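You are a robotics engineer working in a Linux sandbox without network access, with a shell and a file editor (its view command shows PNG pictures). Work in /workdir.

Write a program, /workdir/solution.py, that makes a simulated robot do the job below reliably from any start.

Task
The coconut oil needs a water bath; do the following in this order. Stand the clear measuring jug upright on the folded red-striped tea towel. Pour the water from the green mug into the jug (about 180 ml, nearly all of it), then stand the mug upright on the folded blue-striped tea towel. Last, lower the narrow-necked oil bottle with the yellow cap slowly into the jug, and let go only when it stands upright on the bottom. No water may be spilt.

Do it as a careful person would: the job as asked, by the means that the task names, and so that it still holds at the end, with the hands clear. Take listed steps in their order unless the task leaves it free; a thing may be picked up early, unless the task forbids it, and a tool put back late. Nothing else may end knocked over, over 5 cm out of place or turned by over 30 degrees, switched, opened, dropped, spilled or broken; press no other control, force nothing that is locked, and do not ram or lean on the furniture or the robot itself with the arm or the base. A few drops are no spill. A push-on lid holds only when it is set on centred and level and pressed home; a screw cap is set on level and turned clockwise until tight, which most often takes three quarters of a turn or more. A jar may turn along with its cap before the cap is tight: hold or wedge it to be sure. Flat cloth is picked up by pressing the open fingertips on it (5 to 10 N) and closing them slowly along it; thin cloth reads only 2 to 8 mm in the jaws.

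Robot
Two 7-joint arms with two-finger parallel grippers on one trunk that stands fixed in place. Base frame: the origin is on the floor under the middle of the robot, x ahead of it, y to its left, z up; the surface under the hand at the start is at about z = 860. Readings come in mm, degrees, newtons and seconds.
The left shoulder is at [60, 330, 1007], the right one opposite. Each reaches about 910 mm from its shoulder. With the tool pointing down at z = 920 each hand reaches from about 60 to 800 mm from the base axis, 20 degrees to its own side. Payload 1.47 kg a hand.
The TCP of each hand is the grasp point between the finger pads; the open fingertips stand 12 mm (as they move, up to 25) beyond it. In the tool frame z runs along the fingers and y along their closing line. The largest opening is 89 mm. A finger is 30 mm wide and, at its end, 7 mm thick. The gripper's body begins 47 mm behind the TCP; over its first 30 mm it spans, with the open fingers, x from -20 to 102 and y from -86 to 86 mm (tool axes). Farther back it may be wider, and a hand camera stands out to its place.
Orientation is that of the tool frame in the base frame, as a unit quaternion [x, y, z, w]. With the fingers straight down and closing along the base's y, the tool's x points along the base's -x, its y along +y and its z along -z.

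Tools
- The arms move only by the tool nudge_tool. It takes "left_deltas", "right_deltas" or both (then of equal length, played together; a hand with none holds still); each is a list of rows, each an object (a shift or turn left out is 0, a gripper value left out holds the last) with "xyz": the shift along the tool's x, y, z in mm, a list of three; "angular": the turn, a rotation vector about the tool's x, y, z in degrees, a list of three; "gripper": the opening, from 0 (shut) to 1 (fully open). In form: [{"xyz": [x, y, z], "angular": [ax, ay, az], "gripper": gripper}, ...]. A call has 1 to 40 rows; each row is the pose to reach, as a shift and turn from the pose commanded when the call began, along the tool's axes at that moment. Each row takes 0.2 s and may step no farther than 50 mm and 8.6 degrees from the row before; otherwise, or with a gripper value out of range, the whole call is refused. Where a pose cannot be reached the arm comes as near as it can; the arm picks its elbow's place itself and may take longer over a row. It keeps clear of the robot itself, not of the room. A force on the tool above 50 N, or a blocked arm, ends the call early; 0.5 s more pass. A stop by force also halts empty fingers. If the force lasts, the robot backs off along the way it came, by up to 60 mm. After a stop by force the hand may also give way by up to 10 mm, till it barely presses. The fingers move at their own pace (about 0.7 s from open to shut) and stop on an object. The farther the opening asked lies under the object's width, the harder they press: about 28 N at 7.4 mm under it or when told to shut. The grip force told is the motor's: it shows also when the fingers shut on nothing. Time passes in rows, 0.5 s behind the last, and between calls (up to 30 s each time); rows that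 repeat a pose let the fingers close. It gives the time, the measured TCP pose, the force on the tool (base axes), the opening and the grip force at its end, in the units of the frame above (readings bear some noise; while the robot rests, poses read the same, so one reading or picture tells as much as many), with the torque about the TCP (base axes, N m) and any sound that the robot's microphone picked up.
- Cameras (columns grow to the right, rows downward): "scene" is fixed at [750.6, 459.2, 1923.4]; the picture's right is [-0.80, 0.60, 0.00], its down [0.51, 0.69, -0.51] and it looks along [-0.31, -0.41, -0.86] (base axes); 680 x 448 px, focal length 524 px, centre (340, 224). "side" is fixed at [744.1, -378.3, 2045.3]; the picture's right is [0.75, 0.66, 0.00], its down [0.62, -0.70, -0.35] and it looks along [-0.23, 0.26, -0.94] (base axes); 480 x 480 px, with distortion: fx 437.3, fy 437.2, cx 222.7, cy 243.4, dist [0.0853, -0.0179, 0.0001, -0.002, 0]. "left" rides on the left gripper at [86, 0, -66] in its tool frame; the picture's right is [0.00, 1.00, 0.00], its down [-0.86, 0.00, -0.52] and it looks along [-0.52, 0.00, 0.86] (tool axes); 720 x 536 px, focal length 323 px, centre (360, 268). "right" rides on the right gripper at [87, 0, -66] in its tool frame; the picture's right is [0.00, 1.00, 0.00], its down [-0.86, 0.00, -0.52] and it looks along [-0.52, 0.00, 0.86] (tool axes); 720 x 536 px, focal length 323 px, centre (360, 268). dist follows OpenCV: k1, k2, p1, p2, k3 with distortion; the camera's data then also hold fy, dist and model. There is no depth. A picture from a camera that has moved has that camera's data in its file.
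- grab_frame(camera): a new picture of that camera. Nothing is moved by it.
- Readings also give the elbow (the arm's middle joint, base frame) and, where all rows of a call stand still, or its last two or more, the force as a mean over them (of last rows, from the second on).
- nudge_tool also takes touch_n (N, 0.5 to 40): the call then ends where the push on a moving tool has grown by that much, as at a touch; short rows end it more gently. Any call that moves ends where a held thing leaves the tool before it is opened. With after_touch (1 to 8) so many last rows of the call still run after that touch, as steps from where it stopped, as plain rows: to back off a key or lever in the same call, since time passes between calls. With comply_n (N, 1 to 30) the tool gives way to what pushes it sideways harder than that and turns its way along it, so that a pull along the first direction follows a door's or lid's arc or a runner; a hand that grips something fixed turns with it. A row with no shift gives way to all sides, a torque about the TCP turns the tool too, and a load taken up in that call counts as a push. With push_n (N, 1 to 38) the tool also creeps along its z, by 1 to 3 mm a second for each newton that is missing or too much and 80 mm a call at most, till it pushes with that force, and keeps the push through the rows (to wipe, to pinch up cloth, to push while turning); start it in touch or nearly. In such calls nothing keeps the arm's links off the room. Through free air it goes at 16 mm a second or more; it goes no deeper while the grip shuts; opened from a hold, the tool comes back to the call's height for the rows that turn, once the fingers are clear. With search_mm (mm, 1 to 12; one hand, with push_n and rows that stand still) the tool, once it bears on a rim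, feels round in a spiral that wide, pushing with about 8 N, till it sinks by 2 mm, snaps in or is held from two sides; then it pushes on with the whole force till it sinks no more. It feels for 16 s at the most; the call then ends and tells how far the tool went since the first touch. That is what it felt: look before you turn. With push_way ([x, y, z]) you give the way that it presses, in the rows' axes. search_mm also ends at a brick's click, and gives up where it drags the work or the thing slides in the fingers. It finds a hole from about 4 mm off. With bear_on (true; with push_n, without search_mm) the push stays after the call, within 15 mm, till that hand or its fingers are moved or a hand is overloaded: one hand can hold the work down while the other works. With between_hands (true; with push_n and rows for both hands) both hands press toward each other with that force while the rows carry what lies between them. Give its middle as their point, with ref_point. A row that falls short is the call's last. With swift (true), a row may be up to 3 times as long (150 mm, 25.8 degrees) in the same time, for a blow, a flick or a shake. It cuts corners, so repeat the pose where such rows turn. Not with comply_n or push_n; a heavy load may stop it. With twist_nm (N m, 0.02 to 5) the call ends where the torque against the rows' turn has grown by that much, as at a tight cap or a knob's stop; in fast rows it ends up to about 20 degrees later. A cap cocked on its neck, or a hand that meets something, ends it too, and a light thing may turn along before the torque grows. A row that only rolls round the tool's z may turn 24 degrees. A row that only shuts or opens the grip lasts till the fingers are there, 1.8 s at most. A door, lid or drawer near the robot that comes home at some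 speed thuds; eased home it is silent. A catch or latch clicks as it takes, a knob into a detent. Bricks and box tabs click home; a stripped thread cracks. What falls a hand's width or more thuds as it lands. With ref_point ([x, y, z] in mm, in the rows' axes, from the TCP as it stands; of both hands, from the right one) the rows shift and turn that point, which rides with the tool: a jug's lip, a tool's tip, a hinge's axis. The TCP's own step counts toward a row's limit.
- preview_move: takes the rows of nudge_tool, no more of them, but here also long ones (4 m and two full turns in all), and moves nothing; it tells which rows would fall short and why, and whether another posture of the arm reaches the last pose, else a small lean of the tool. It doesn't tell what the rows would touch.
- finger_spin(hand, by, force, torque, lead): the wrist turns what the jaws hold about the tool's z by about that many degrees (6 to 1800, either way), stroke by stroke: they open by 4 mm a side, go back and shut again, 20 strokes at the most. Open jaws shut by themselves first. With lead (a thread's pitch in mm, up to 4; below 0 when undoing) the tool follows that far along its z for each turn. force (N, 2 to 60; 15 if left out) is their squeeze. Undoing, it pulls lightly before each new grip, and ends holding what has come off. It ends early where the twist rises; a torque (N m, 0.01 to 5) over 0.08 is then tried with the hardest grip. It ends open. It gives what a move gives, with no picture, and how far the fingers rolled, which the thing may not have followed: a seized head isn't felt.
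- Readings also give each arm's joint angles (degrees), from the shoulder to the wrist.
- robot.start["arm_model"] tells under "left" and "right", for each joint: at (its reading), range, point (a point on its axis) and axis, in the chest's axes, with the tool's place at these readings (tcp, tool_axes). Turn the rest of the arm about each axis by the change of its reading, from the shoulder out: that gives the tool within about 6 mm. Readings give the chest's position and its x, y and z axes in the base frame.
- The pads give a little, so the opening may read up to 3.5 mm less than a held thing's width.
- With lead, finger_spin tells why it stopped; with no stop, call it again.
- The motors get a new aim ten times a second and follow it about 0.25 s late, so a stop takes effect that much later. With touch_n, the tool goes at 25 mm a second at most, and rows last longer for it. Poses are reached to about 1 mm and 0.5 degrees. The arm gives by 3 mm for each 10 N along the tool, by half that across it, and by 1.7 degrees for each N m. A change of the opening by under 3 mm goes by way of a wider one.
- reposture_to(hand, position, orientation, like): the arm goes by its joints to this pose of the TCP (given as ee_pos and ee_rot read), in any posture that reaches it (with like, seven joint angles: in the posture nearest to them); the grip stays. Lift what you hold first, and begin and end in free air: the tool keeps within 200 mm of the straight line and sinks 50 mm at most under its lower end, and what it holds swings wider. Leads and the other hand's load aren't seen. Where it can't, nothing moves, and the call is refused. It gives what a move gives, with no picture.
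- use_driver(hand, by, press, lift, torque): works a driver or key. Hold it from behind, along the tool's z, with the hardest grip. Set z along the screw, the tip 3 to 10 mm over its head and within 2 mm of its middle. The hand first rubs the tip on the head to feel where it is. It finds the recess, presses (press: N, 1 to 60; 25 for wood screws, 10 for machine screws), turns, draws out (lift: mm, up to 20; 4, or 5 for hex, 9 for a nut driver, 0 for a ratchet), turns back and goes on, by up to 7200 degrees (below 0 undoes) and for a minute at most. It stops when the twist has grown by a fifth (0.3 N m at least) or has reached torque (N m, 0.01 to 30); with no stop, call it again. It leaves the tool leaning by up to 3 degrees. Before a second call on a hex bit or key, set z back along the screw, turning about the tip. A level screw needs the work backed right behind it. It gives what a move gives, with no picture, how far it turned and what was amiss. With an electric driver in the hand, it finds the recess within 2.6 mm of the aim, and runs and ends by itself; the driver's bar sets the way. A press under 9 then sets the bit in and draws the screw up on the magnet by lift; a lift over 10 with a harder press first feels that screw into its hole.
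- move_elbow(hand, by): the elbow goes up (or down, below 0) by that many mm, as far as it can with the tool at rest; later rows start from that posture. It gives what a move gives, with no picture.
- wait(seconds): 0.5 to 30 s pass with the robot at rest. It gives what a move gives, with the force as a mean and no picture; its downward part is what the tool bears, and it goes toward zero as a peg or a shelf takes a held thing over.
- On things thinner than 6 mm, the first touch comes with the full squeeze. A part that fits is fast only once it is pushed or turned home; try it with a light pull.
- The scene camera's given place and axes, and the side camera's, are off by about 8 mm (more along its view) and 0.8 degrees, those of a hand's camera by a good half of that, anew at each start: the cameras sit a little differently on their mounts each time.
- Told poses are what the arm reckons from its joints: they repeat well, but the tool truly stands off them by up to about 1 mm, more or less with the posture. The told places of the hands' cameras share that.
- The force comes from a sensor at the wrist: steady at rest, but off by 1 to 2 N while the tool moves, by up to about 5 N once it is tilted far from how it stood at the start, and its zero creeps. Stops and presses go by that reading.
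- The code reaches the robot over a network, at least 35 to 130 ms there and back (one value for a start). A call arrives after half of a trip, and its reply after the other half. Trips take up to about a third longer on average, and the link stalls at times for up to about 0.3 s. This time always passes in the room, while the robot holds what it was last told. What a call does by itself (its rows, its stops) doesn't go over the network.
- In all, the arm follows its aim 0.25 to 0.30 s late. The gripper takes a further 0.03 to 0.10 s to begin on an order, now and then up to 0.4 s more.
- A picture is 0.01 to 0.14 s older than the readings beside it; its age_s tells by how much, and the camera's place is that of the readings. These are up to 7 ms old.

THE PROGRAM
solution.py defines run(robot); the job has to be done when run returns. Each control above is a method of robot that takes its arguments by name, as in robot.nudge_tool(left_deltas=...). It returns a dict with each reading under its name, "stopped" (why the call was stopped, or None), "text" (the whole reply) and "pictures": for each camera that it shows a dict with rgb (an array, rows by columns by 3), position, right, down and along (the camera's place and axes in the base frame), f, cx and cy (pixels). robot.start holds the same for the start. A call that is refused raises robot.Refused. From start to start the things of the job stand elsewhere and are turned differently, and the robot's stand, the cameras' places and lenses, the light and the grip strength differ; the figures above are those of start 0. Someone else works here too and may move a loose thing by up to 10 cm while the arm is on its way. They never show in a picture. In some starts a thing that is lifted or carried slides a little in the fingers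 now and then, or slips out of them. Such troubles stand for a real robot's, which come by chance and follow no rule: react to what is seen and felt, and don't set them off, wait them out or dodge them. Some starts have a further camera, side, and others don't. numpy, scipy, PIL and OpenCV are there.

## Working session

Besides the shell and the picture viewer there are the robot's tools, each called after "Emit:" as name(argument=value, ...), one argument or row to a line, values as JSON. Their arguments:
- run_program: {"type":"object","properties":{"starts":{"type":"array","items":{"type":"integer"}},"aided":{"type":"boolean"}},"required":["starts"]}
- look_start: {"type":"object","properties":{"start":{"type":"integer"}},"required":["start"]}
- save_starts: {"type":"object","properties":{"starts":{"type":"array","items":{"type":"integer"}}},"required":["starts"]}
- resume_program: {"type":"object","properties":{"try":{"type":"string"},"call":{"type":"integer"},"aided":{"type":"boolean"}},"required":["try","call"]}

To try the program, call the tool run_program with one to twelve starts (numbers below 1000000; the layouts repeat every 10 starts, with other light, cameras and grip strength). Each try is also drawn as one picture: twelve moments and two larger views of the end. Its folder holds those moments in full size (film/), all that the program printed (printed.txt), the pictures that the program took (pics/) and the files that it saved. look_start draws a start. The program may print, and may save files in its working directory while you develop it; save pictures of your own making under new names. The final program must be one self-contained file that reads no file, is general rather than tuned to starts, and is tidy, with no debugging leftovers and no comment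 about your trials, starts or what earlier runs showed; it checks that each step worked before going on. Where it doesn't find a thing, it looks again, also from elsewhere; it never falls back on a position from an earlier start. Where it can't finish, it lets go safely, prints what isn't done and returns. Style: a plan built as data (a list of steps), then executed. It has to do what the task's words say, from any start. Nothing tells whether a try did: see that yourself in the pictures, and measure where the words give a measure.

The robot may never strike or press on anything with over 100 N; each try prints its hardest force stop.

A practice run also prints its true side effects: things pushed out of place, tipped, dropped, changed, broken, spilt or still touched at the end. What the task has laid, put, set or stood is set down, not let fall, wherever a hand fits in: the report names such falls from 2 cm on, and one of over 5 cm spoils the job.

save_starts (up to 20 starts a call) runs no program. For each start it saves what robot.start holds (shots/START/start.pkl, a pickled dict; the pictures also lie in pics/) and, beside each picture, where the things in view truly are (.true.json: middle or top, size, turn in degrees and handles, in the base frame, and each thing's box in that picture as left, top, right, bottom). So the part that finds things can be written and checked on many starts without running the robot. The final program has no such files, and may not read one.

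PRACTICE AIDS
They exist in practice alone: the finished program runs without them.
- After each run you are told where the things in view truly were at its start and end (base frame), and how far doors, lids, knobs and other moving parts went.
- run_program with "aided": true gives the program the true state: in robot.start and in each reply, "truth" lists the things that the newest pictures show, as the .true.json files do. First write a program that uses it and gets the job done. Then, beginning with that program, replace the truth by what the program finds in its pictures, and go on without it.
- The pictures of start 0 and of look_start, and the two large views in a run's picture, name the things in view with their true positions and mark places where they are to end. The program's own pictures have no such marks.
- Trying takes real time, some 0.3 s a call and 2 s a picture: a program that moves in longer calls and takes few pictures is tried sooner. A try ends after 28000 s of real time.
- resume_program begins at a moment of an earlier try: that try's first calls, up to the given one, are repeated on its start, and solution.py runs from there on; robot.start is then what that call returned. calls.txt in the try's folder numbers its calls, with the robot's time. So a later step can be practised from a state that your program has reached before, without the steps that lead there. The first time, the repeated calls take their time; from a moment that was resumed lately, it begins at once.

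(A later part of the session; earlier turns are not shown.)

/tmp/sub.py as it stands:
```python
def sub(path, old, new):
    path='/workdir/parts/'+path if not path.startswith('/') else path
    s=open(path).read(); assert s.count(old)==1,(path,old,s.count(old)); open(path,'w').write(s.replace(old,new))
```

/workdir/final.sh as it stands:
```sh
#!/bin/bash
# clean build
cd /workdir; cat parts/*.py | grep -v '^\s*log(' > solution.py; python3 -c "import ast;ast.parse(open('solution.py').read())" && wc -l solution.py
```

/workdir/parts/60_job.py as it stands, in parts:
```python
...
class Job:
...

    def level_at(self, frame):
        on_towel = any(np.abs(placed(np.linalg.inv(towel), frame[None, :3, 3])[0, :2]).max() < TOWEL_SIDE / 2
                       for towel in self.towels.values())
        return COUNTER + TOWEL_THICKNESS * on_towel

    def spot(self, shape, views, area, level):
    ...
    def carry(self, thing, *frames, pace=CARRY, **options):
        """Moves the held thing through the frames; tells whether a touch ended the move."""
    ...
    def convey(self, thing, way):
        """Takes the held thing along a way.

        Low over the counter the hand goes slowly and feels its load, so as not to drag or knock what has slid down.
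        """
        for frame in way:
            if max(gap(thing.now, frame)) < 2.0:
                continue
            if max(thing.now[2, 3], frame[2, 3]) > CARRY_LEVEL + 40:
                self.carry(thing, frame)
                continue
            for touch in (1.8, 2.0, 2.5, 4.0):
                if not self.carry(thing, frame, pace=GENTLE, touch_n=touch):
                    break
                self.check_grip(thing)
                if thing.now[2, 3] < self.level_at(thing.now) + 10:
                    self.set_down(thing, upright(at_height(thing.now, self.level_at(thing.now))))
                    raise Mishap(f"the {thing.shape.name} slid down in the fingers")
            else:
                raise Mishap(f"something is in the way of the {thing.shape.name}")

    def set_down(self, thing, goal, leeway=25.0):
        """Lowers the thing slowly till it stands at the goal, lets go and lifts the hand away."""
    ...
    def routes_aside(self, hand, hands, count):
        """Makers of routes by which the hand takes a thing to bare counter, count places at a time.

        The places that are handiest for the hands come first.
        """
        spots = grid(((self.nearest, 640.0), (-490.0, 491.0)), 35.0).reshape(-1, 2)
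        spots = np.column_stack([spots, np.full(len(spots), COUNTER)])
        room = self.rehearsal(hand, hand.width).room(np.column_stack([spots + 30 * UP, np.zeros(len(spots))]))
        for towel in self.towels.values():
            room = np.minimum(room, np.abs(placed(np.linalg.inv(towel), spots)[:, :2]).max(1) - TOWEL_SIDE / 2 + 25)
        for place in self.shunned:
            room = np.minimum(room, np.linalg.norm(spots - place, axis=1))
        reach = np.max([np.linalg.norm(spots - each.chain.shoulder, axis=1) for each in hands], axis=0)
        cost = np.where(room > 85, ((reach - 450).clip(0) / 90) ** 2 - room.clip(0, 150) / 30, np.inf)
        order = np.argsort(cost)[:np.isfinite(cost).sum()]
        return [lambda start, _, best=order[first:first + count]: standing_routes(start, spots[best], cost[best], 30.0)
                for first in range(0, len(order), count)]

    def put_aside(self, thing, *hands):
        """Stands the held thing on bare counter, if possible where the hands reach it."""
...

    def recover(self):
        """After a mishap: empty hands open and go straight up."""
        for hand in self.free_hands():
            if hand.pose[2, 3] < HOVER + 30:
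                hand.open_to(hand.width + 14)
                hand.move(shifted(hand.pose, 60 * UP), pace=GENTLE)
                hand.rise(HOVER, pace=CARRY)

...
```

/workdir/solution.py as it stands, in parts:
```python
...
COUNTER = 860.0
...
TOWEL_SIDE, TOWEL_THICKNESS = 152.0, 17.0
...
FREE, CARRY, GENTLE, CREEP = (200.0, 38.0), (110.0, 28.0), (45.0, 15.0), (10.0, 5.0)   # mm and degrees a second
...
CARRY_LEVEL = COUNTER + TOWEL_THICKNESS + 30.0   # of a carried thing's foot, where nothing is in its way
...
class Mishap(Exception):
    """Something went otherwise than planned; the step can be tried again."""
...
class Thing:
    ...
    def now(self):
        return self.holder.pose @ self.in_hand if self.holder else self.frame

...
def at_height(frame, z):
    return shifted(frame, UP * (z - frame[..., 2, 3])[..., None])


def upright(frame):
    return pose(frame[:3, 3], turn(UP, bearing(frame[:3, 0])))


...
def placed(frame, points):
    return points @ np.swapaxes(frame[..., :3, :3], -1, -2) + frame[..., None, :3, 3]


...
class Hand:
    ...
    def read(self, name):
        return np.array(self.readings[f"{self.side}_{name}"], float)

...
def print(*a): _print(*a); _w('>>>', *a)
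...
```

```bash
cd /workdir; for s in 28 32 35 83 31; do echo == $s; grep -n "INJECT" -A14 runs/025_start$s/log.txt | cut -c1-200 | head -44; done
```

```text
== 28
80:>>> INJECT slip ('mug', None, 50) [ 375.4 -432.9  907. ]
81-[204s #126 v36] carried True 0.00 mug foot [ 375. -433.  907.] tilt 0 | true-est [  2.1   3.2 -47.2] tilt 0 J [-12.   2.  -3. 113.  -5. 100.  -9.] 
82->>> pour the mug's water into the jug: the mug slipped out of the fingers
83-[210s #129 v36] STEP look for what is missing 
84-[223s #141 v40] towel red [ 371. -125.  877.] yaw 30 0.44 ERR [ 2.  2. 18.]
85-[223s #141 v40] towel blue [422. 340. 877.] yaw 0 0.07 ERR [  3. -33.  18.]
86-[223s #141 v40] spot mug [ 376.1 -430.1  860. ] yaw 0 0.70 ERR [-1.3  0.2  0. ]
87-[223s #141 v40] scores 0.48 0.02 
88-[223s #141 v40] handle mug [ 376.1 -430.1  860. ] yaw -156 ERR [-1.3  0.2  0. ] yaw -0
89-[223s #141 v40] STEP pour the mug's water into the jug 
90-[227s #145 v42] spot mug [ 375.5 -430.2  860. ] yaw 0 0.74 ERR [-1.9  0.1  0. ]
91-[227s #145 v42] scores 0.46 0.02 
92-[227s #145 v42] handle mug [ 375.5 -430.2  860. ] yaw -156 ERR [-1.9  0.1  0. ] yaw -0
93-[227s #145 v42] spot jug [ 371.  -128.5  877. ] yaw 0 0.67 ERR [-0.4  0.1  0. ]
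94-[227s #145 v42] spot mug [ 375.6 -430.1  860. ] yaw 0 0.74 ERR [-1.8  0.2  0. ]
--
180:>>> INJECT slip ('mug', 'blue', 32) [391.9 226.2 908. ]
181-   TRUTH #229 blue [419. 373. 859.] -> [423. 400. 859.] yaw 128.0 -> 123.0 tilt 0
182-[374s #230 v65] carried True 0.00 mug foot [394. 224. 911.] tilt 0 | true-est [ -4.1  36.3 -51.7] tilt 0 J [ 14.   2.  -4. 112.  10.  97.  17.] 
183->>> stand the mug on the blue towel: the mug slipped out of the fingers
184-[380s #233 v65] STEP look for what is missing 
185-[397s #246 v69] towel red [ 371. -128.  877.] yaw 30 0.46 ERR [ 2. -1. 18.]
186-[397s #246 v69] towel blue [428. 400. 877.] yaw 30 0.60 ERR [ 5.  0. 18.]
187-[397s #246 v69] spot mug [388.  260.3 860. ] yaw 0 0.64 ERR [-1.9  0.6  0. ]
188-[397s #246 v69] spot mug [388.2 260.  860. ] yaw 0 0.64 ERR [-1.7  0.3  0. ]
189-[397s #246 v69] scores 0.66 0.02 
190-[397s #246 v69] handle mug [388.2 260.  860. ] yaw -176 ERR [-1.7  0.3  0. ] yaw -1
191-[397s #246 v69] STEP stand the mug on the blue towel 
192-[401s #250 v71] spot mug [388.  259.7 860. ] yaw 0 0.65 ERR [-1.9  0.   0. ]
193-[401s #250 v71] scores 0.70 0.03 
194-[401s #250 v71] handle mug [388.  259.7 860. ] yaw -176 ERR [-1.9  0.   0. ] yaw -1
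== 32
161:>>> INJECT slip ('mug', 'blue', -5) [481.  360.4 907. ]
162-[361s #207 v58] carried True 78.10 mug foot [481. 360. 907.] tilt 0 | true-est [ -7.2   2.6 -30.9] tilt 0 J [ 19.  -9. -22. 126.  -4.  64. -28.] 
163-[361s #208 v59] grip mug foot [476. 363. 882.] tilt 1 | true-est [-2.7  0.3 -5.6] tilt 0 0.76 (np.float64(25.10010599254299), np.float64(0.49186190091566834)) 
164-[362s #209 v59] carried False 78.10 mug foot [476. 363. 883.] tilt 0 | true-est [-2.1  1.1 -5.4] tilt 1 J [ 19. -10. -22. 127.  -5.  63. -28.] 
165-[365s #211 v59] carried False 78.10 mug foot [476. 363. 883.] tilt 0 | true-est [-2.2  0.9 -5.5] tilt 1 J [ 19. -10. -22. 127.  -4.  63. -28.] 
166-   STOP #213 stopped in row 4 (left hand): touch
167-[369s #214 v59] carried True 78.10 mug foot [476. 363. 883.] tilt 0 | true-est [-2.9  0.7 -6.1] tilt 0 J [ 19. -10. -22. 127.  -4.  63. -28.] 
168-[372s #216 v59] carried False 78.10 mug foot [476. 363. 882.] tilt 0 | true-est [-2.9  0.8 -6. ] tilt 0 J [ 19. -10. -22. 127.  -4.  63. -28.] 
169-[374s #218 v59] carried False 78.10 mug foot [476. 363. 882.] tilt 0 | true-est [-3.1  0.7 -6. ] tilt 0 J [ 19. -10. -22. 127.  -4.  63. -28.] 
170-[376s #220 v60] grip mug foot [475. 363. 882.] tilt 0 | true-est [-2.3  0.3 -5.2] tilt 0 0.75 (np.float64(25.839602900145515), np.float64(0.17870408554150363)) 
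171-[376s #220 v60] down 4.76 True 
172->>> stand the mug on the blue towel: the mug slid down in the fingers
173-[385s #225 v60] STEP look for what is missing 
174-[407s #241 v64] towel red [ 425. -179.  877.] yaw 0 0.44 ERR [-1. -1. 18.]
175-[407s #241 v64] towel blue [500. 433. 877.] yaw 54 0.64 ERR [ 4.  4. 18.]
== 35
38:>>> INJECT slip ('jug', None, 40) [398.   99.7 907.3]
39-[127s #79 v23] carried True 0.00 jug foot [398.  99. 908.] tilt 0 | true-est [  3.   -4.4 -48.5] tilt 0 J [ 20. -17.   4. 124.   5.  72.   6.] 
40->>> stand the jug on the red towel: the jug slipped out of the fingers
41-   TRUTH #80 jug [401.9  95.3 860. ] -> [402.9  99.3 857. ] yaw 122.0 -> 122.0 tilt 3
42-   TRUTH #81 jug [402.9  99.3 857. ] -> [401.9  94.3 860. ] yaw 122.0 -> 122.0 tilt 0
43-[133s #82 v23] STEP look for what is missing 
44-[152s #97 v27] towel red [ 434. -134.  877.] yaw 0 0.73 ERR [ 1.  3. 18.]
45-[152s #97 v27] towel blue [440. 415. 877.] yaw 6 0.72 ERR [ 1. -6. 18.]
46-[152s #97 v27] spot jug [402.   94.6 860. ] yaw 0 0.76 ERR [0.1 0.3 0. ]
47-[152s #97 v27] scores 0.54 0.05 
48-[152s #97 v27] handle jug [402.   94.6 860. ] yaw 122 ERR [0.1 0.3 0. ] yaw -0
49-[152s #97 v27] STEP stand the jug on the red towel 
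50-[162s #105 v29] spot jug [401.9  95.9 860. ] yaw 0 0.70 ERR [-0.   1.6  0. ]
51-[162s #105 v29] scores 0.53 0.04 
52-[162s #105 v29] handle jug [401.9  95.9 860. ] yaw 122 ERR [-0.   1.6  0. ] yaw -0
--
214:>>> INJECT slip ('bottle', None, 40) [ 686.8 -105.4  937. ]
215-[474s #288 v78] carried True 0.00 bottle foot [ 688. -105.  937.] tilt 0 | true-est [ 25.7  10.3 -77.4] tilt 0 J [ 31.  21.  -1.  73. -37.  67.  69.] 
216->>> lower the bottle into the jug: the bottle slipped out of the fingers
217-[478s #290 v78] STEP look for what is missing 
218-[493s #302 v82] towel red [ 437. -128.  877.] yaw 0 0.35 ERR [ 4. 10. 18.]
219-[493s #302 v82] towel blue [443. 415. 877.] yaw 6 0.41 ERR [ 4. -6. 18.]
220-[493s #302 v82] spot bottle [713.8 -96.  860. ] yaw 0 0.76 ERR [ 0.8 -1.   0. ]
221-[493s #302 v82] spot bottle [713.8 -96.  860. ] yaw 0 0.76 ERR [ 0.8 -1.   0. ]
222-[493s #302 v82] STEP lower the bottle into the jug 
223-[502s #310 v84] spot bottle [713.6 -96.5 860. ] yaw 0 0.77 ERR [ 0.6 -1.5  0. ]
224-[502s #310 v84] spot jug [ 432.4 -133.4  877. ] yaw 0 0.69 ERR [-0.2  0.8  0. ]
225-[502s #310 v84] spot mug [267.4 297.3 860. ] yaw 0 0.14 ERR [-171.7 -124.1  -17. ]
226-[502s #310 v84] spot bottle [713.5 -96.4 860. ] yaw 0 0.77 ERR [ 0.5 -1.4  0. ]
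227-[502s #310 v84] towel red [ 425. -128.  877.] yaw 0 0.30 ERR [-8. 10. 18.]
228-[502s #310 v84] towel blue [446. 415. 877.] yaw 6 0.30 ERR [ 7. -6. 18.]
== 83
80:>>> INJECT slip ('mug', None, 50) [ 419.8 -450.4  907. ]
81-[213s #122 v36] carried True 0.00 mug foot [ 420. -451.  907.] tilt 0 | true-est [-28.1  14.  -47.5] tilt 0 J [-34.   7.   4. 108.  17.  97.  28.] 
82->>> pour the mug's water into the jug: the mug slipped out of the fingers
83-[219s #125 v36] STEP look for what is missing 
84-[233s #137 v40] towel red [ 446. -191.  877.] yaw 72 0.45 ERR [ 1.  1. 18.]
85-[233s #137 v40] towel blue [608. 277. 877.] yaw 12 0.11 ERR [115. -83.  18.]
86-[233s #137 v40] spot mug [ 408.  -435.6  860. ] yaw 0 0.53 ERR [-0.8  0.   0. ]
87-[233s #137 v40] spot mug [ 407.8 -435.5  860. ] yaw 0 0.53 ERR [-1.   0.1  0. ]
88-[233s #137 v40] scores 0.10 0.07 
89-[233s #137 v40] handle mug [ 407.8 -435.5  860. ] yaw -112 ERR [-1.   0.1  0. ] yaw 2
90-[233s #137 v40] STEP pour the mug's water into the jug 
91-[241s #143 v42] spot mug [ 406.9 -436.4  860. ] yaw 0 0.66 ERR [-1.9 -0.8  0. ]
92-[241s #143 v42] scores 0.14 0.05 
93-[241s #143 v42] handle mug [ 406.9 -436.4  860. ] yaw -114 ERR [-1.9 -0.8  0. ] yaw 0
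94-[241s #143 v42] spot jug [ 447.9 -187.   877. ] yaw 0 0.64 ERR [0.2 0.4 0. ]
--
184:>>> INJECT slip ('mug', 'blue', -45) [489.1 340.1 907. ]
185-[414s #234 v66] carried True 78.00 mug foot [490. 340. 907.] tilt 0 | true-est [ -4.9  -0.2 -30.8] tilt 0 J [ 12.  14. -14.  98.   2.  94.  -3.] 
186-[414s #235 v67] grip mug foot [485. 340. 880.] tilt 2 | true-est [-1.4 -0.3 -3.1] tilt 0 0.93 (np.float64(27.104516340365144), np.float64(2.0342498939098177)) 
187-[416s #236 v67] carried False 78.00 mug foot [485. 340. 881.] tilt 0 | true-est [-1.9 -0.2 -3.2] tilt 1 J [ 12.  12. -14. 100.   2.  92.  -3.] 
188-[419s #238 v67] carried False 78.00 mug foot [485. 340. 881.] tilt 0 | true-est [-1.6 -0.6 -2.7] tilt 2 J [ 12.  11. -14. 101.   2.  91.  -3.] 
189-   STOP #240 stopped in row 3 (left hand): touch
190-[423s #241 v67] carried True 78.00 mug foot [485. 341. 881.] tilt 0 | true-est [-2.4  0.2 -3.2] tilt 1 J [ 12.  11. -14. 101.   2.  92.  -3.] 
191-[426s #243 v67] carried False 78.00 mug foot [485. 341. 881.] tilt 0 | true-est [-2.6  0.2 -3.1] tilt 1 J [ 12.  11. -14. 101.   2.  92.  -3.] 
192-[429s #245 v67] carried False 78.00 mug foot [485. 341. 880.] tilt 0 | true-est [-2.8  0.2 -3. ] tilt 1 J [ 12.  11. -14. 101.   2.  92.  -3.] 
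193-[430s #247 v68] grip mug foot [482. 341. 880.] tilt 2 | true-est [-1.   0.1 -2.3] tilt 1 0.93 (np.float64(27.412258287046782), np.float64(3.598669111408877)) 
194-[430s #247 v68] down 3.34 True 
195->>> stand the mug on the blue towel: the mug slid down in the fingers
196-[440s #252 v68] STEP look for what is missing 
197-[452s #262 v72] towel red [ 446. -191.  877.] yaw 72 0.44 ERR [ 1.  1. 18.]
198-[452s #262 v72] towel blue [491. 361. 877.] yaw 72 0.51 ERR [ 1.  2. 18.]
== 31
142:>>> INJECT slip ('mug', 'blue', 22) [506.3 220.  906.9]
143-   TRUTH #185 blue [549. 308. 859.] -> [558. 324. 859.] yaw 151.0 -> 145.0 tilt 0
144-[323s #187 v54] carried True 0.00 mug foot [506. 220. 907.] tilt 0 | true-est [-69.7  29.8 -63.8] tilt 89 J [ 16.  10.  -5. 102.   6.  83.  16.] 
145->>> stand the mug on the blue towel: the mug slipped out of the fingers
146-[328s #190 v54] STEP look for what is missing 
147-[351s #207 v58] towel red [ 458. -179.  877.] yaw 0 0.41 ERR [-3.  4. 18.]
148-[351s #207 v58] towel blue [563. 325. 877.] yaw 54 0.72 ERR [ 5.  1. 18.]
149-[351s #207 v58] spot mug [429.4 286.1 860. ] yaw 0 0.19 ERR [10.4 19.2 31. ] TILT 89
150-[351s #207 v58] spot mug [492.6 236.6 860. ] yaw 0 0.07 ERR [ 73.6 -30.3  31. ] TILT 89
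151->>> look for what is missing: the mug is not seen standing
152-[351s #207 v58] STEP look for what is missing 
153-[371s #222 v62] towel red [ 461. -176.  877.] yaw 6 0.41 ERR [ 0.  7. 18.]
154-[371s #222 v62] towel blue [564. 326. 877.] yaw 54 0.73 ERR [ 6.  2. 18.]
155-[371s #222 v62] spot mug [404.3 282.9 860. ] yaw 0 0.23 ERR [-14.7  16.   31. ] TILT 89
156-[371s #222 v62] spot mug [493.6 237.9 860. ] yaw 0 0.06 ERR [ 74.6 -29.   31. ] TILT 89
```

```bash
cd /workdir; ls runs | sed 's/_start.*//' | uniq -c | tr '\n' ' '; echo; for d in runs/*; do if [ -f $d/log.txt ] && ! grep -q INJECT $d/log.txt; then n=$(grep -c "slipped out\|slid down\|slid in" $d/log.txt); if [ $n -gt 0 ]; then echo "== $d"; grep -B3 "slipped out\|slid down" $d/log.txt | grep "carried\|>>>" | tail -3 | cut -c1-150; grep "slid in" $d/log.txt | cut -c1-120; fi; fi; done
```

```text
      1 002       1 003       3 004       2 005       1 006       1 007       2 008       2 009       1 010       1 011       1 012       6 013      12 014      10 015       1 016       1 017      10 018      10 019       1 020      10 021       1 022      10 023       1 024      10 025 
== runs/011_start2
== runs/015_start10
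[443s #272 v78] carried True 0.00 mug foot [510. 334. 906.] tilt 0 | true-est [ 34.5 -86.1 -46.3] tilt 0 
>>> stand the mug on the blue towel: the mug slipped out of the fingers
>>> pour the mug's water into the jug: the mug slid in the fingers
>>> stand the mug on the blue towel: the mug slid in the fingers
== runs/018_start26
>>> pour the mug's water into the jug: the mug slid in the fingers
== runs/020_start35
[372s #147 v33] carried True 0.00 mug foot [ 456. -338.  926.] tilt 0 | true-est [ -0.1   8.7 -66.6] tilt 0 
>>> mishap the mug slipped out of the fingers
== runs/021_start10
[188s #115 v33] carried True 0.00 mug foot [ 530. -530.  905.] tilt 0 | true-est [ -5.8   8.1 -45.8] tilt 0 J [-33.  30.  -1.  76.  22. 102.  38.] 
>>> pour the mug's water into the jug: the mug slipped out of the fingers
== runs/021_start28
>>> pour the mug's water into the jug: the mug slid in the fingers
== runs/021_start39
[622s #383 v105] carried True 0.00 mug foot [ 427. -281.  907.] tilt 0 | true-est [ -3.   -0.7 -48. ] tilt 0 J [  68.   33.   -4.   79.  -34.   50. -1
>>> stand the mug on the blue towel: the mug slipped out of the fingers
>>> stand the mug on the blue towel: the mug slid in the fingers
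== runs/023_start30
[218s #133 v37] carried True 0.00 mug foot [ 531. -530.  907.] tilt 0 | true-est [ -0.5  11.1 -47.4] tilt 0 J [-34.  30.   0.  76.  22. 102.  39.] 
>>> pour the mug's water into the jug: the mug slipped out of the fingers
>>> pour the mug's water into the jug: the mug slid in the fingers
== runs/023_start34
[320s #194 v58] carried False 3.80 mug foot [481. 364. 908.] tilt 0 | true-est [ 10.5 -60.9 -36.4] tilt 16 J [ -1.  12.  -3. 100.  -1.  94.  -2.] 
>>> stand the mug on the blue towel: the mug slipped out of the fingers
== runs/023_start39
[180s #118 v36] carried True 0.00 mug foot [ 489. -285.  908.] tilt 0 | true-est [-10.1 -81.5 -48.3] tilt 0 J [ -9.  18.   6.  93.  16. 101.  30.] 
>>> pour the mug's water into the jug: the mug slipped out of the fingers
```

```bash
cd /workdir; cp -r parts parts_v6; cat /tmp/sub.py; python3 - <<'E'
exec(open('/tmp/sub.py').read())
sub('60_job.py', '''    def level_at(self, frame):
        on_towel = any(np.abs(placed(np.linalg.inv(towel), frame[None, :3, 3])[0, :2]).max() < TOWEL_SIDE / 2
                       for towel in self.towels.values())
        return COUNTER + TOWEL_THICKNESS * on_towel
''', '''    def off_towels(self, points):
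        """How far the points lie outside the nearest towel's edge; below 0 on it."""
        return np.min([np.abs(placed(np.linalg.inv(towel), points)[:, :2]).max(1) - TOWEL_SIDE / 2
                       for towel in self.towels.values()], axis=0)

    def level_at(self, frame, radius=0.0):
        """The height of the highest ground within the radius round the frame."""
        return COUNTER + TOWEL_THICKNESS * (self.off_towels(frame[None, :3, 3])[0] < radius)
''')
sub('60_job.py', '''                if thing.now[2, 3] < self.level_at(thing.now) + 10:
                    self.set_down(thing, upright(at_height(thing.now, self.level_at(thing.now))))
                    raise Mishap(f"the {thing.shape.name} slid down in the fingers")
            else:
                raise Mishap(f"something is in the way of the {thing.shape.name}")
''', '''                if thing.now[2, 3] < self.level_at(thing.now, thing.shape.radius) + 10:
                    self.put_down_near(thing)
                    raise Mishap(f"the {thing.shape.name} slid down in the fingers")
            else:
                raise Mishap(f"something is in the way of the {thing.shape.name}")
''')
sub('60_job.py', '''        for towel in self.towels.values():
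            room = np.minimum(room, np.abs(placed(np.linalg.inv(towel), spots)[:, :2]).max(1) - TOWEL_SIDE / 2 + 25)
''', '''        room = np.minimum(room, self.off_towels(spots) + 25)
''')
sub('60_job.py', '''    def recover(self):
''', '''    def put_down_near(self, thing):
        """Stands the held thing where it is, unless that is across a towel's edge, where it would topple."""
        if self.level_at(thing.now, thing.shape.radius) > self.level_at(thing.now, -thing.shape.radius / 2):
            self.carry(thing, upright(at_height(thing.now, CARRY_LEVEL)), pace=GENTLE)
            self.put_aside(thing, thing.holder)
        else:
            self.set_down(thing, upright(at_height(thing.now, self.level_at(thing.now))))

    def recover(self):
''')
E
grep -n "level_at" parts/*.py; cat parts/*.py dev/hooks.py dev/slips.py > solution.py; python3 -c "import ast;ast.parse(open('solution.py').read())"; awk 'length>120 {print FILENAME": "FNR}' parts/*.py
```

```text
def sub(path, old, new):
    path='/workdir/parts/'+path if not path.startswith('/') else path
    s=open(path).read(); assert s.count(old)==1,(path,old,s.count(old)); open(path,'w').write(s.replace(old,new))
parts/60_job.py:59:    def level_at(self, frame, radius=0.0):
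parts/60_job.py:66:        if abs(self.level_at(frame) - level) > 10:
parts/60_job.py:67:            frame, score = find_standing(views, shape, area_around(frame, 40), self.level_at(frame))
parts/60_job.py:271:            thing.left_at(self.level_at(thing.now))
parts/60_job.py:292:                if thing.now[2, 3] < self.level_at(thing.now, thing.shape.radius) + 10:
parts/60_job.py:351:        if self.level_at(thing.now, thing.shape.radius) > self.level_at(thing.now, -thing.shape.radius / 2):
parts/60_job.py:355:            self.set_down(thing, upright(at_height(thing.now, self.level_at(thing.now))))
parts/60_job.py:372:                self.set_down(thing, upright(at_height(thing.now, self.level_at(thing.now))), leeway=np.inf)
```

Emit:
run_program(
  starts=[36,32,46],
  aided=true,
)

```text
start 36: the program ran to its end; ended at 591 s after 343 calls; force stops 0; side effects: none; picture: runs/026_start36/film.png
truly, at the start (base frame, mm): measuring jug middle [483.0, 80.0, 932.0], turned 160.0 degrees; folded tea towel middle [429.0, -170.0, 868.0], turned 23.0 degrees; mug middle [388.0, -476.0, 907.0], turned 55.0 degrees; folded tea towel middle [499.0, 366.0, 868.0], turned -92.0 degrees; oil bottle middle [730.0, -97.0, 960.0], turned -86.0 degrees; jug top [497.0, 75.0, 864.0], turned 160.0 degrees; oil bottle cap middle [730.0, -97.0, 1055.0], turned -86.0 degrees; tea cup middle [737.0, -212.0, 1068.0], turned -176.0 degrees
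truly, at the end (base frame, mm): measuring jug middle [416.0, -166.0, 949.0], turned 162.0 degrees; folded tea towel middle [429.0, -169.0, 868.0], turned 23.0 degrees; mug middle [519.0, 366.0, 924.0], turned 1.0 degrees; folded tea towel middle [500.0, 368.0, 868.0], turned -93.0 degrees; oil bottle middle [431.0, -171.0, 981.0], turned -86.0 degrees; jug top [430.0, -171.0, 881.0], turned 162.0 degrees; oil bottle cap middle [431.0, -171.0, 1076.0], turned -86.0 degrees
truly, parts that move: beater turns from 0 (shut) to 360 (open) degrees: -0 at the start, -0 to -0 on the way, -0 at the end; grinder speed dial turns from 0 (shut) to 120 (open) degrees: 0 at the start, 0 to 0 on the way, 0 at the end
VARIANT [('mug', 'blue', 8)]
stand the jug on the red towel: the jug has been moved
INJECT slip ('mug', 'blue', 8) [468.9 282.6 907.6]
stand the mug on the blue towel: the mug slid down in the fingers
All is done.
real 1445 cpu 50 MB 391

start 32: the program ran to its end; ended at 573 s after 339 calls; force stops 0; side effects: none; picture: runs/026_start32/film.png
truly, at the start (base frame, mm): measuring jug middle [429.0, 136.0, 932.0], turned 88.0 degrees; folded tea towel middle [425.0, -177.0, 868.0], turned 179.0 degrees; mug middle [439.0, -470.0, 907.0], turned 109.0 degrees; folded tea towel middle [498.0, 428.0, 868.0], turned -39.0 degrees; oil bottle middle [730.0, -97.0, 960.0], turned -86.0 degrees; jug top [428.0, 121.0, 864.0], turned 88.0 degrees
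truly, at the end (base frame, mm): measuring jug middle [424.0, -162.0, 949.0], turned 88.0 degrees; folded tea towel middle [425.0, -178.0, 868.0], turned 179.0 degrees; mug middle [518.0, 420.0, 924.0], turned -25.0 degrees; folded tea towel middle [498.0, 428.0, 868.0], turned -39.0 degrees; oil bottle middle [426.0, -176.0, 981.0], turned -86.0 degrees; jug top [424.0, -176.0, 881.0], turned 88.0 degrees; oil bottle cap middle [426.0, -176.0, 1076.0], turned -86.0 degrees
truly, parts that move: beater turns from 0 (shut) to 360 (open) degrees: -0 at the start, -0 to -0 on the way, -0 at the end; grinder speed dial turns from 0 (shut) to 120 (open) degrees: 0 at the start, 0 to 0 on the way, 0 at the end; drive coupler turns from 0 (shut) to 360 (open) degrees: 0 at the start, 0 to 0 on the way, 0 at the end
VARIANT [('mug', 'blue', -5)]
stand the mug on the blue towel: the mug has been moved
INJECT slip ('mug', 'blue', -5) [496.7 340.4 907.2]
stand the mug on the blue towel: the mug slid down in the fingers
All is done.
real 1423 cpu 46 MB 390

start 46: the program ran to its end; ended at 562 s after 325 calls; force stops 0; side effects: none; picture: runs/026_start46/film.png
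truly, at the start (base frame, mm): measuring jug middle [483.0, 80.0, 932.0], turned 160.0 degrees; folded tea towel middle [429.0, -170.0, 868.0], turned 23.0 degrees; mug middle [388.0, -476.0, 907.0], turned 55.0 degrees; folded tea towel middle [499.0, 366.0, 868.0], turned -93.0 degrees; oil bottle middle [730.0, -97.0, 960.0], turned -86.0 degrees; jug top [497.0, 75.0, 864.0], turned 160.0 degrees; oil bottle cap middle [730.0, -97.0, 1055.0], turned -86.0 degrees
truly, at the end (base frame, mm): measuring jug middle [413.0, -162.0, 949.0], turned 161.0 degrees; folded tea towel middle [430.0, -172.0, 868.0], turned 23.0 degrees; mug middle [518.0, 366.0, 924.0], turned 0.0 degrees; folded tea towel middle [499.0, 368.0, 868.0], turned -93.0 degrees; oil bottle middle [428.0, -165.0, 981.0], turned -86.0 degrees; jug top [427.0, -167.0, 881.0], turned 161.0 degrees; oil bottle cap middle [428.0, -165.0, 1076.0], turned -86.0 degrees
truly, parts that move: beater turns from 0 (shut) to 360 (open) degrees: -0 at the start, -0 to -0 on the way, -0 at the end; grinder speed dial turns from 0 (shut) to 120 (open) degrees: 0 at the start, 0 to 0 on the way, 0 at the end
VARIANT [('mug', 'blue', 8)]
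INJECT slip ('mug', 'blue', 8) [468.8 282.3 906.6]
stand the mug on the blue towel: the mug slid down in the fingers
All is done.
real 1355 cpu 50 MB 391
```

```bash
cd /workdir; ./final.sh; python3 -m pyflakes solution.py 2>&1 | head; python3 - <<'E'
import ast,re,collections
src=open('/workdir/solution.py').read()
t=ast.parse(src)
words=collections.Counter(re.findall(r'[A-Za-z_]\w*',src))
names=set()
for n in ast.walk(t):
    if isinstance(n,(ast.FunctionDef,ast.ClassDef)): names.add(n.name)
    if isinstance(n,ast.Name) and isinstance(n.ctx,ast.Store): names.add(n.id)
    if isinstance(n,ast.Attribute) and isinstance(n.ctx,ast.Store): names.add(n.attr)
    if isinstance(n,ast.alias): names.add(n.asname or n.name)
print('once:',[n for n in names if words[n]<2])
# unused locals
for f in ast.walk(t):
    if isinstance(f,ast.FunctionDef):
        st={n.id for n in ast.walk(f) if isinstance(n,ast.Name) and isinstance(n.ctx,ast.Store)}|{a.arg for a in f.args.args}
        ld={n.id for n in ast.walk(f) if isinstance(n,ast.Name) and isinstance(n.ctx,ast.Load)}
        u=st-ld-{'_','self'}
        if u: print(f.name,u)
print('long',[i+1 for i,l in enumerate(src.splitlines()) if len(l)>120])
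E
grep -n "log(\|open(\|truth\|print(\|pickle\|DEV" solution.py; grep -n "#" solution.py | grep -v -- "-----" | cut -c1-170
```

```text
1537 solution.py
python3.13: No module named pyflakes
once: []
long []
326:    greyish = (np.abs(np.log(tints)).max(1) < 0.35) & (pixels.min(1) > 20) & (pixels.max(1) < 245)
332:    "pale": lambda r, g, b: np.log(np.minimum(np.minimum(r, g), b) + 15.0) / 0.35,
333:    "bright": lambda r, g, b: np.log(g + 15.0) / 0.45,
1530:            print("Not done: " + "; ".join(left.words for left in PLAN[PLAN.index(step):]))
1535:            print(f"{step.words}: {trouble}")
1537:    print("All is done.")
21:FREE, CARRY, GENTLE, CREEP = (200.0, 38.0), (110.0, 28.0), (45.0, 15.0), (10.0, 5.0)   # mm and degrees a second
22:POURING = (320.0, 70.0)   # brisk and without a pause: a trickle would run down the mug's wall
24:POUR_INSIDE = 44.0        # how far the mug's lip is inside the jug's rim
25:POUR_CLEARANCE = 27.0     # between the mug's wall and the jug's rim
26:POUR_SIDE = 60.0          # round the mug's rim, from the point opposite the hand to the lip
29:CARRY_LEVEL = COUNTER + TOWEL_THICKNESS + 30.0   # of a carried thing's foot, where nothing is in its way
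39:    foot: tuple          # radius and height of the lower circle of the part that is sought in pictures
40:    rim: tuple           # radius and height of the upper one
43:    radius: float        # of the whole body
44:    jaws: float          # width where it is gripped
45:    opening: float       # of the fingers as they come
46:    play: float          # how far it may slide in the fingers before it is gripped anew
47:    trust: float         # the least score at which a match of it in the fingers is believed
48:    handle: tuple = ()   # radius and height along the handle's middle line
76:HOVER = COUNTER + 255.0   # a TCP height from which the fingers clear every thing of the job
77:STAND = (-20.0, 0.0, 40.0, 0.0, 2000.0)   # the robot's own post: x, y, radius, bottom, top
79:BEST_SIGHT = np.array([-0.40, 0.0, 0.9165])   # in tool axes: in the picture's middle, clear of the fingers
81:# Groups of the left hand's poses (place, azimuth, pitch) for the survey; the right hand's are mirrored.
82:# A group of three is a stereo set.
89:SURVEY_SHIFTS = np.array([(0.0, 0.0, 0.0), (-30.0, 90.0, 20.0), (10.0, -50.0, 30.0)])   # for each new attempt
102:    frame: np.ndarray            # where it was last seen or put
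104:    in_hand: np.ndarray = None   # its frame in the holder's tool axes
105:    gripped: np.ndarray = None   # the same, as it was when the fingers shut
106:    seen: bool = False           # whether the last look for it found it; not so once it is let go
107:    evidence: np.ndarray = 0.0   # of where its handle points
330:# Each ink rises by about 1 from the surroundings to the thing that has it.
617:        rise = 0.25 * abs(swing * swings) - abs(slide)   # it swings about the fingertips rather than the TCP
638:    points = np.dstack([spots, np.full(spots.shape[:2], COUNTER + 5.0)])   # its side and its reflection show too
866:        # A pinch along the flared wall, away from the handle and the spout.
872:        # As deep as the gripper's body lets the rim come, with the handle clear of both fingers,
873:        # and in directions where the pads lie flat on the wall.
878:    # The fingertips end at the cap's lower edge, above the bottle's shoulder.
942:    if not choices or lean(in_hand) > 160.0:   # a steeper finger would lie in the stream
970:        self.nearest = None   # the least x at which something was seen lying on the counter
971:        self.shunned = []     # places that have proved unfit for putting a thing aside
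972:        self.misses = []      # tool poses at which a grasp has failed
973:        self.pours = []       # the mug's loss of weight at each pour, in ml
974:        self.steepest = 0.0   # the mug's greatest tilt over the jug
1040:        if gap(frame, thing.frame)[0] >= 15:   # a match elsewhere has to be plainly better than one at its place
1091:        if shape is JUG:   # its holder's camera looks along its wall, and would not show a slide
1455:    for _ in range(3):   # its weight may have swung it back between the pads
```

Emit:
run_program(
  starts=[200,201,202,203,204,205,206,207,208,209],
  aided=false,
)

```text
start 200: the program ran to its end; ended at 421 s after 258 calls; force stops 0; side effects: none; picture: runs/027_start200/film.png
truly, at the start (base frame, mm): measuring jug middle [462.0, 94.0, 932.0], turned 162.0 degrees; folded tea towel middle [390.0, -186.0, 868.0], turned -29.0 degrees; mug middle [536.0, -550.0, 907.0], turned -74.0 degrees; folded tea towel middle [513.0, 342.0, 868.0], turned 121.0 degrees; oil bottle middle [730.0, -147.0, 960.0], turned -86.0 degrees; jug top [476.0, 89.0, 864.0], turned 162.0 degrees; oil bottle cap middle [730.0, -147.0, 1055.0], turned -86.0 degrees
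truly, at the end (base frame, mm): measuring jug middle [377.0, -181.0, 949.0], turned 162.0 degrees; folded tea towel middle [390.0, -186.0, 868.0], turned -29.0 degrees; mug middle [535.0, 345.0, 924.0], turned -1.0 degrees; folded tea towel middle [513.0, 342.0, 868.0], turned 121.0 degrees; oil bottle middle [389.0, -185.0, 981.0], turned -86.0 degrees; jug top [391.0, -186.0, 881.0], turned 162.0 degrees; oil bottle cap middle [389.0, -185.0, 1076.0], turned -86.0 degrees
truly, parts that move: beater turns from 0 (shut) to 360 (open) degrees: -0 at the start, -0 to -0 on the way, -0 at the end; grinder speed dial turns from 0 (shut) to 120 (open) degrees: 0 at the start, 0 to 0 on the way, 0 at the end; drive coupler turns from 0 (shut) to 360 (open) degrees: 0 at the start, 0 to 0 on the way, 0 at the end
All is done.

start 201: the program ran to its end; ended at 443 s after 267 calls; force stops 0; side effects: none; picture: runs/027_start201/film.png
truly, at the start (base frame, mm): measuring jug middle [591.0, 88.0, 932.0], turned -91.0 degrees; folded tea towel middle [460.0, -182.0, 868.0], turned 94.0 degrees; mug middle [408.0, -505.0, 907.0], turned 140.0 degrees; folded tea towel middle [549.0, 308.0, 868.0], turned 151.0 degrees; oil bottle middle [659.0, -60.0, 960.0], turned -13.0 degrees; jug top [591.0, 103.0, 864.0], turned -91.0 degrees; oil bottle cap middle [659.0, -60.0, 1055.0], turned -13.0 degrees
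truly, at the end (base frame, mm): measuring jug middle [458.0, -198.0, 949.0], turned -93.0 degrees; folded tea towel middle [460.0, -183.0, 868.0], turned 94.0 degrees; mug middle [535.0, 308.0, 924.0], turned -174.0 degrees; folded tea towel middle [551.0, 308.0, 868.0], turned 150.0 degrees; oil bottle middle [457.0, -184.0, 981.0], turned -13.0 degrees; jug top [458.0, -184.0, 881.0], turned -93.0 degrees; oil bottle cap middle [457.0, -184.0, 1076.0], turned -13.0 degrees
truly, parts that move: beater turns from 0 (shut) to 360 (open) degrees: -0 at the start, -0 to -0 on the way, -0 at the end; grinder speed dial turns from 0 (shut) to 120 (open) degrees: 0 at the start, 0 to 0 on the way, 0 at the end
All is done.

start 202: the program ran to its end; ended at 461 s after 267 calls; force stops 0; side effects: none; picture: runs/027_start202/film.png
truly, at the start (base frame, mm): measuring jug middle [429.0, 136.0, 932.0], turned 88.0 degrees; folded tea towel middle [425.0, -177.0, 868.0], turned 179.0 degrees; mug middle [439.0, -470.0, 907.0], turned 109.0 degrees; folded tea towel middle [498.0, 428.0, 868.0], turned -39.0 degrees; oil bottle middle [730.0, -97.0, 960.0], turned -86.0 degrees; jug top [428.0, 121.0, 864.0], turned 88.0 degrees; oil bottle cap middle [730.0, -97.0, 1055.0], turned -86.0 degrees; tea cup middle [737.0, -212.0, 1068.0], turned -176.0 degrees
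truly, at the end (base frame, mm): measuring jug middle [423.0, -162.0, 949.0], turned 88.0 degrees; folded tea towel middle [426.0, -178.0, 868.0], turned 179.0 degrees; mug middle [483.0, 431.0, 924.0], turned 175.0 degrees; folded tea towel middle [498.0, 428.0, 868.0], turned -39.0 degrees; oil bottle middle [424.0, -177.0, 981.0], turned -86.0 degrees; jug top [423.0, -176.0, 881.0], turned 88.0 degrees; oil bottle cap middle [424.0, -177.0, 1076.0], turned -86.0 degrees
truly, parts that move: beater turns from 0 (shut) to 360 (open) degrees: -0 at the start, -0 to -0 on the way, -0 at the end; drive coupler turns from 0 (shut) to 360 (open) degrees: 0 at the start, 0 to 0 on the way, 0 at the end; grinder speed dial turns from 0 (shut) to 120 (open) degrees: 0 at the start, 0 to 0 on the way, 0 at the end
All is done.

start 203: the program ran to its end; ended at 457 s after 272 calls; force stops 0; side effects: none; picture: runs/027_start203/film.png
truly, at the start (base frame, mm): measuring jug middle [456.0, 135.0, 932.0], turned 166.0 degrees; folded tea towel middle [445.0, -191.0, 868.0], turned -20.0 degrees; mug middle [399.0, -518.0, 907.0], turned -115.0 degrees; folded tea towel middle [493.0, 360.0, 868.0], turned -13.0 degrees; oil bottle middle [730.0, -97.0, 960.0], turned -86.0 degrees; jug top [470.0, 132.0, 864.0], turned 166.0 degrees
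truly, at the end (base frame, mm): measuring jug middle [431.0, -188.0, 949.0], turned 166.0 degrees; folded tea towel middle [446.0, -192.0, 868.0], turned -20.0 degrees; mug middle [514.0, 367.0, 924.0], turned 0.0 degrees; folded tea towel middle [492.0, 360.0, 868.0], turned -13.0 degrees; oil bottle middle [445.0, -191.0, 981.0], turned -86.0 degrees; jug top [445.0, -191.0, 881.0], turned 166.0 degrees; oil bottle cap middle [445.0, -191.0, 1076.0], turned -86.0 degrees
truly, parts that move: beater turns from 0 (shut) to 360 (open) degrees: -0 at the start, -0 to -0 on the way, -0 at the end; grinder speed dial turns from 0 (shut) to 120 (open) degrees: 0 at the start, 0 to 0 on the way, 0 at the end
All is done.

start 204: the program ran to its end; ended at 466 s after 283 calls; force stops 0; side effects: none; picture: runs/027_start204/film.png
truly, at the start (base frame, mm): measuring jug middle [455.0, 134.0, 932.0], turned -166.0 degrees; folded tea towel middle [381.0, -67.0, 868.0], turned 77.0 degrees; mug middle [369.0, -459.0, 907.0], turned -133.0 degrees; folded tea towel middle [480.0, 357.0, 868.0], turned 144.0 degrees; oil bottle middle [564.0, -25.0, 960.0], turned -40.0 degrees; jug top [469.0, 138.0, 864.0], turned -166.0 degrees; oil bottle cap middle [564.0, -25.0, 1055.0], turned -40.0 degrees; tea cup middle [737.0, -212.0, 1068.0], turned -176.0 degrees; small dip bowl middle [625.0, -136.0, 879.0], turned -84.0 degrees
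truly, at the end (base frame, mm): measuring jug middle [367.0, -69.0, 949.0], turned -165.0 degrees; folded tea towel middle [381.0, -68.0, 868.0], turned 77.0 degrees; mug middle [464.0, 359.0, 924.0], turned -174.0 degrees; folded tea towel middle [481.0, 357.0, 868.0], turned 144.0 degrees; oil bottle middle [384.0, -67.0, 981.0], turned -40.0 degrees; jug top [382.0, -66.0, 881.0], turned -165.0 degrees; oil bottle cap middle [384.0, -67.0, 1076.0], turned -40.0 degrees
truly, parts that move: beater turns from 0 (shut) to 360 (open) degrees: -0 at the start, -0 to -0 on the way, -0 at the end
stand the mug on the blue towel: the mug has been moved
All is done.

start 205: the program ran to its end; ended at 468 s after 287 calls; force stops 0; side effects: none; picture: runs/027_start205/film.png
truly, at the start (base frame, mm): measuring jug middle [385.0, 155.0, 932.0], turned 119.0 degrees; folded tea towel middle [433.0, -137.0, 868.0], turned 93.0 degrees; mug middle [533.0, -583.0, 907.0], turned -47.0 degrees; folded tea towel middle [439.0, 421.0, 868.0], turned 95.0 degrees; oil bottle middle [730.0, -97.0, 960.0], turned -86.0 degrees; jug top [392.0, 142.0, 864.0], turned 119.0 degrees
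truly, at the end (base frame, mm): measuring jug middle [426.0, -122.0, 949.0], turned 118.0 degrees; folded tea towel middle [433.0, -137.0, 868.0], turned 93.0 degrees; mug middle [424.0, 423.0, 924.0], turned 178.0 degrees; folded tea towel middle [439.0, 421.0, 868.0], turned 95.0 degrees; oil bottle middle [432.0, -135.0, 981.0], turned -86.0 degrees; jug top [433.0, -135.0, 881.0], turned 118.0 degrees; oil bottle cap middle [432.0, -135.0, 1076.0], turned -86.0 degrees
truly, parts that move: beater turns from 0 (shut) to 360 (open) degrees: -0 at the start, -0 to -0 on the way, -0 at the end; grinder speed dial turns from 0 (shut) to 120 (open) degrees: 0 at the start, 0 to 0 on the way, 0 at the end; drive coupler turns from 0 (shut) to 360 (open) degrees: 0 at the start, 0 to 0 on the way, 0 at the end
stand the mug on the blue towel: the mug has been moved
All is done.

start 206: the program ran to its end; ended at 447 s after 266 calls; force stops 0; side effects: none; picture: runs/027_start206/film.png
truly, at the start (base frame, mm): measuring jug middle [483.0, 80.0, 932.0], turned 160.0 degrees; folded tea towel middle [429.0, -170.0, 868.0], turned 23.0 degrees; mug middle [388.0, -476.0, 907.0], turned 55.0 degrees; folded tea towel middle [499.0, 366.0, 868.0], turned -93.0 degrees; oil bottle middle [730.0, -97.0, 960.0], turned -86.0 degrees; jug top [497.0, 75.0, 864.0], turned 160.0 degrees; tea cup middle [737.0, -212.0, 1068.0], turned -176.0 degrees; oil bottle cap middle [730.0, -97.0, 1055.0], turned -86.0 degrees; small dip bowl middle [625.0, -136.0, 879.0], turned -84.0 degrees
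truly, at the end (base frame, mm): measuring jug middle [413.0, -166.0, 949.0], turned 160.0 degrees; folded tea towel middle [429.0, -171.0, 868.0], turned 23.0 degrees; mug middle [518.0, 362.0, 924.0], turned -2.0 degrees; folded tea towel middle [499.0, 366.0, 868.0], turned -93.0 degrees; oil bottle middle [427.0, -171.0, 981.0], turned -86.0 degrees; jug top [427.0, -171.0, 881.0], turned 160.0 degrees; oil bottle cap middle [427.0, -171.0, 1076.0], turned -86.0 degrees
truly, parts that move: beater turns from 0 (shut) to 360 (open) degrees: -0 at the start, -0 to -0 on the way, -0 at the end; grinder speed dial turns from 0 (shut) to 120 (open) degrees: 0 at the start, 0 to 0 on the way, 0 at the end
All is done.

start 207: the program ran to its end; ended at 540 s after 342 calls; force stops 0; side effects: none; picture: runs/027_start207/film.png
truly, at the start (base frame, mm): measuring jug middle [430.0, 103.0, 932.0], turned 127.0 degrees; folded tea towel middle [398.0, -182.0, 868.0], turned 45.0 degrees; mug middle [505.0, -500.0, 907.0], turned -104.0 degrees; folded tea towel middle [426.0, 333.0, 868.0], turned 175.0 degrees; oil bottle middle [730.0, -147.0, 960.0], turned -86.0 degrees; jug top [439.0, 91.0, 864.0], turned 127.0 degrees; oil bottle cap middle [730.0, -147.0, 1055.0], turned -86.0 degrees; tea cup middle [737.0, -262.0, 1068.0], turned -176.0 degrees; small dip bowl middle [625.0, -186.0, 879.0], turned -84.0 degrees
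truly, at the end (base frame, mm): measuring jug middle [392.0, -171.0, 949.0], turned 128.0 degrees; folded tea towel middle [398.0, -183.0, 868.0], turned 45.0 degrees; mug middle [447.0, 339.0, 924.0], turned 0.0 degrees; folded tea towel middle [426.0, 333.0, 868.0], turned 175.0 degrees; oil bottle middle [401.0, -185.0, 981.0], turned -41.0 degrees; jug top [401.0, -182.0, 881.0], turned 128.0 degrees; oil bottle cap middle [401.0, -185.0, 1076.0], turned -41.0 degrees
truly, parts that move: beater turns from 0 (shut) to 360 (open) degrees: -0 at the start, -0 to -0 on the way, -0 at the end; grinder speed dial turns from 0 (shut) to 120 (open) degrees: 0 at the start, 0 to 0 on the way, 0 at the end
lower the bottle into the jug: there is no way for the bottle to the jug
lower the bottle into the jug: the jug is not seen standing
lower the bottle into the jug: the jug is not seen standing
All is done.

start 208: the program ran to its end; ended at 445 s after 267 calls; force stops 0; side effects: none; picture: runs/027_start208/film.png
truly, at the start (base frame, mm): measuring jug middle [369.0, 124.0, 932.0], turned 104.0 degrees; folded tea towel middle [370.0, -127.0, 868.0], turned 33.0 degrees; mug middle [360.0, -503.0, 907.0], turned -144.0 degrees; folded tea towel middle [419.0, 373.0, 868.0], turned 128.0 degrees; oil bottle middle [730.0, -97.0, 960.0], turned -86.0 degrees; jug top [373.0, 110.0, 864.0], turned 104.0 degrees
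truly, at the end (base frame, mm): measuring jug middle [367.0, -111.0, 949.0], turned 107.0 degrees; folded tea towel middle [370.0, -127.0, 868.0], turned 33.0 degrees; mug middle [409.0, 379.0, 924.0], turned 164.0 degrees; folded tea towel middle [420.0, 373.0, 868.0], turned 128.0 degrees; oil bottle middle [374.0, -121.0, 981.0], turned -86.0 degrees; jug top [371.0, -125.0, 881.0], turned 107.0 degrees; oil bottle cap middle [374.0, -121.0, 1076.0], turned -86.0 degrees
truly, parts that move: grinder speed dial turns from 0 (shut) to 120 (open) degrees: 0 at the start, 0 to 0 on the way, 0 at the end
All is done.

start 209: the program ran to its end; ended at 452 s after 267 calls; force stops 0; side effects: none; picture: runs/027_start209/film.png
truly, at the start (base frame, mm): measuring jug middle [421.0, 171.0, 932.0], turned 99.0 degrees; folded tea towel middle [446.0, -94.0, 868.0], turned -156.0 degrees; mug middle [503.0, -416.0, 907.0], turned -22.0 degrees; folded tea towel middle [500.0, 401.0, 868.0], turned -137.0 degrees; oil bottle middle [602.0, 40.0, 960.0], turned 21.0 degrees; jug top [423.0, 157.0, 864.0], turned 99.0 degrees; oil bottle cap middle [602.0, 40.0, 1055.0], turned 21.0 degrees; tea cup middle [737.0, -162.0, 1068.0], turned -176.0 degrees; small dip bowl middle [625.0, -86.0, 879.0], turned -84.0 degrees
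truly, at the end (base frame, mm): measuring jug middle [442.0, -81.0, 949.0], turned 98.0 degrees; folded tea towel middle [447.0, -94.0, 868.0], turned -156.0 degrees; mug middle [515.0, 390.0, 924.0], turned -39.0 degrees; folded tea towel middle [500.0, 401.0, 868.0], turned -137.0 degrees; oil bottle middle [445.0, -96.0, 981.0], turned 21.0 degrees; jug top [444.0, -96.0, 881.0], turned 98.0 degrees; oil bottle cap middle [445.0, -96.0, 1076.0], turned 21.0 degrees
truly, parts that move: grinder speed dial turns from 0 (shut) to 120 (open) degrees: 0 at the start, 0 to 0 on the way, 0 at the end
All is done.
```

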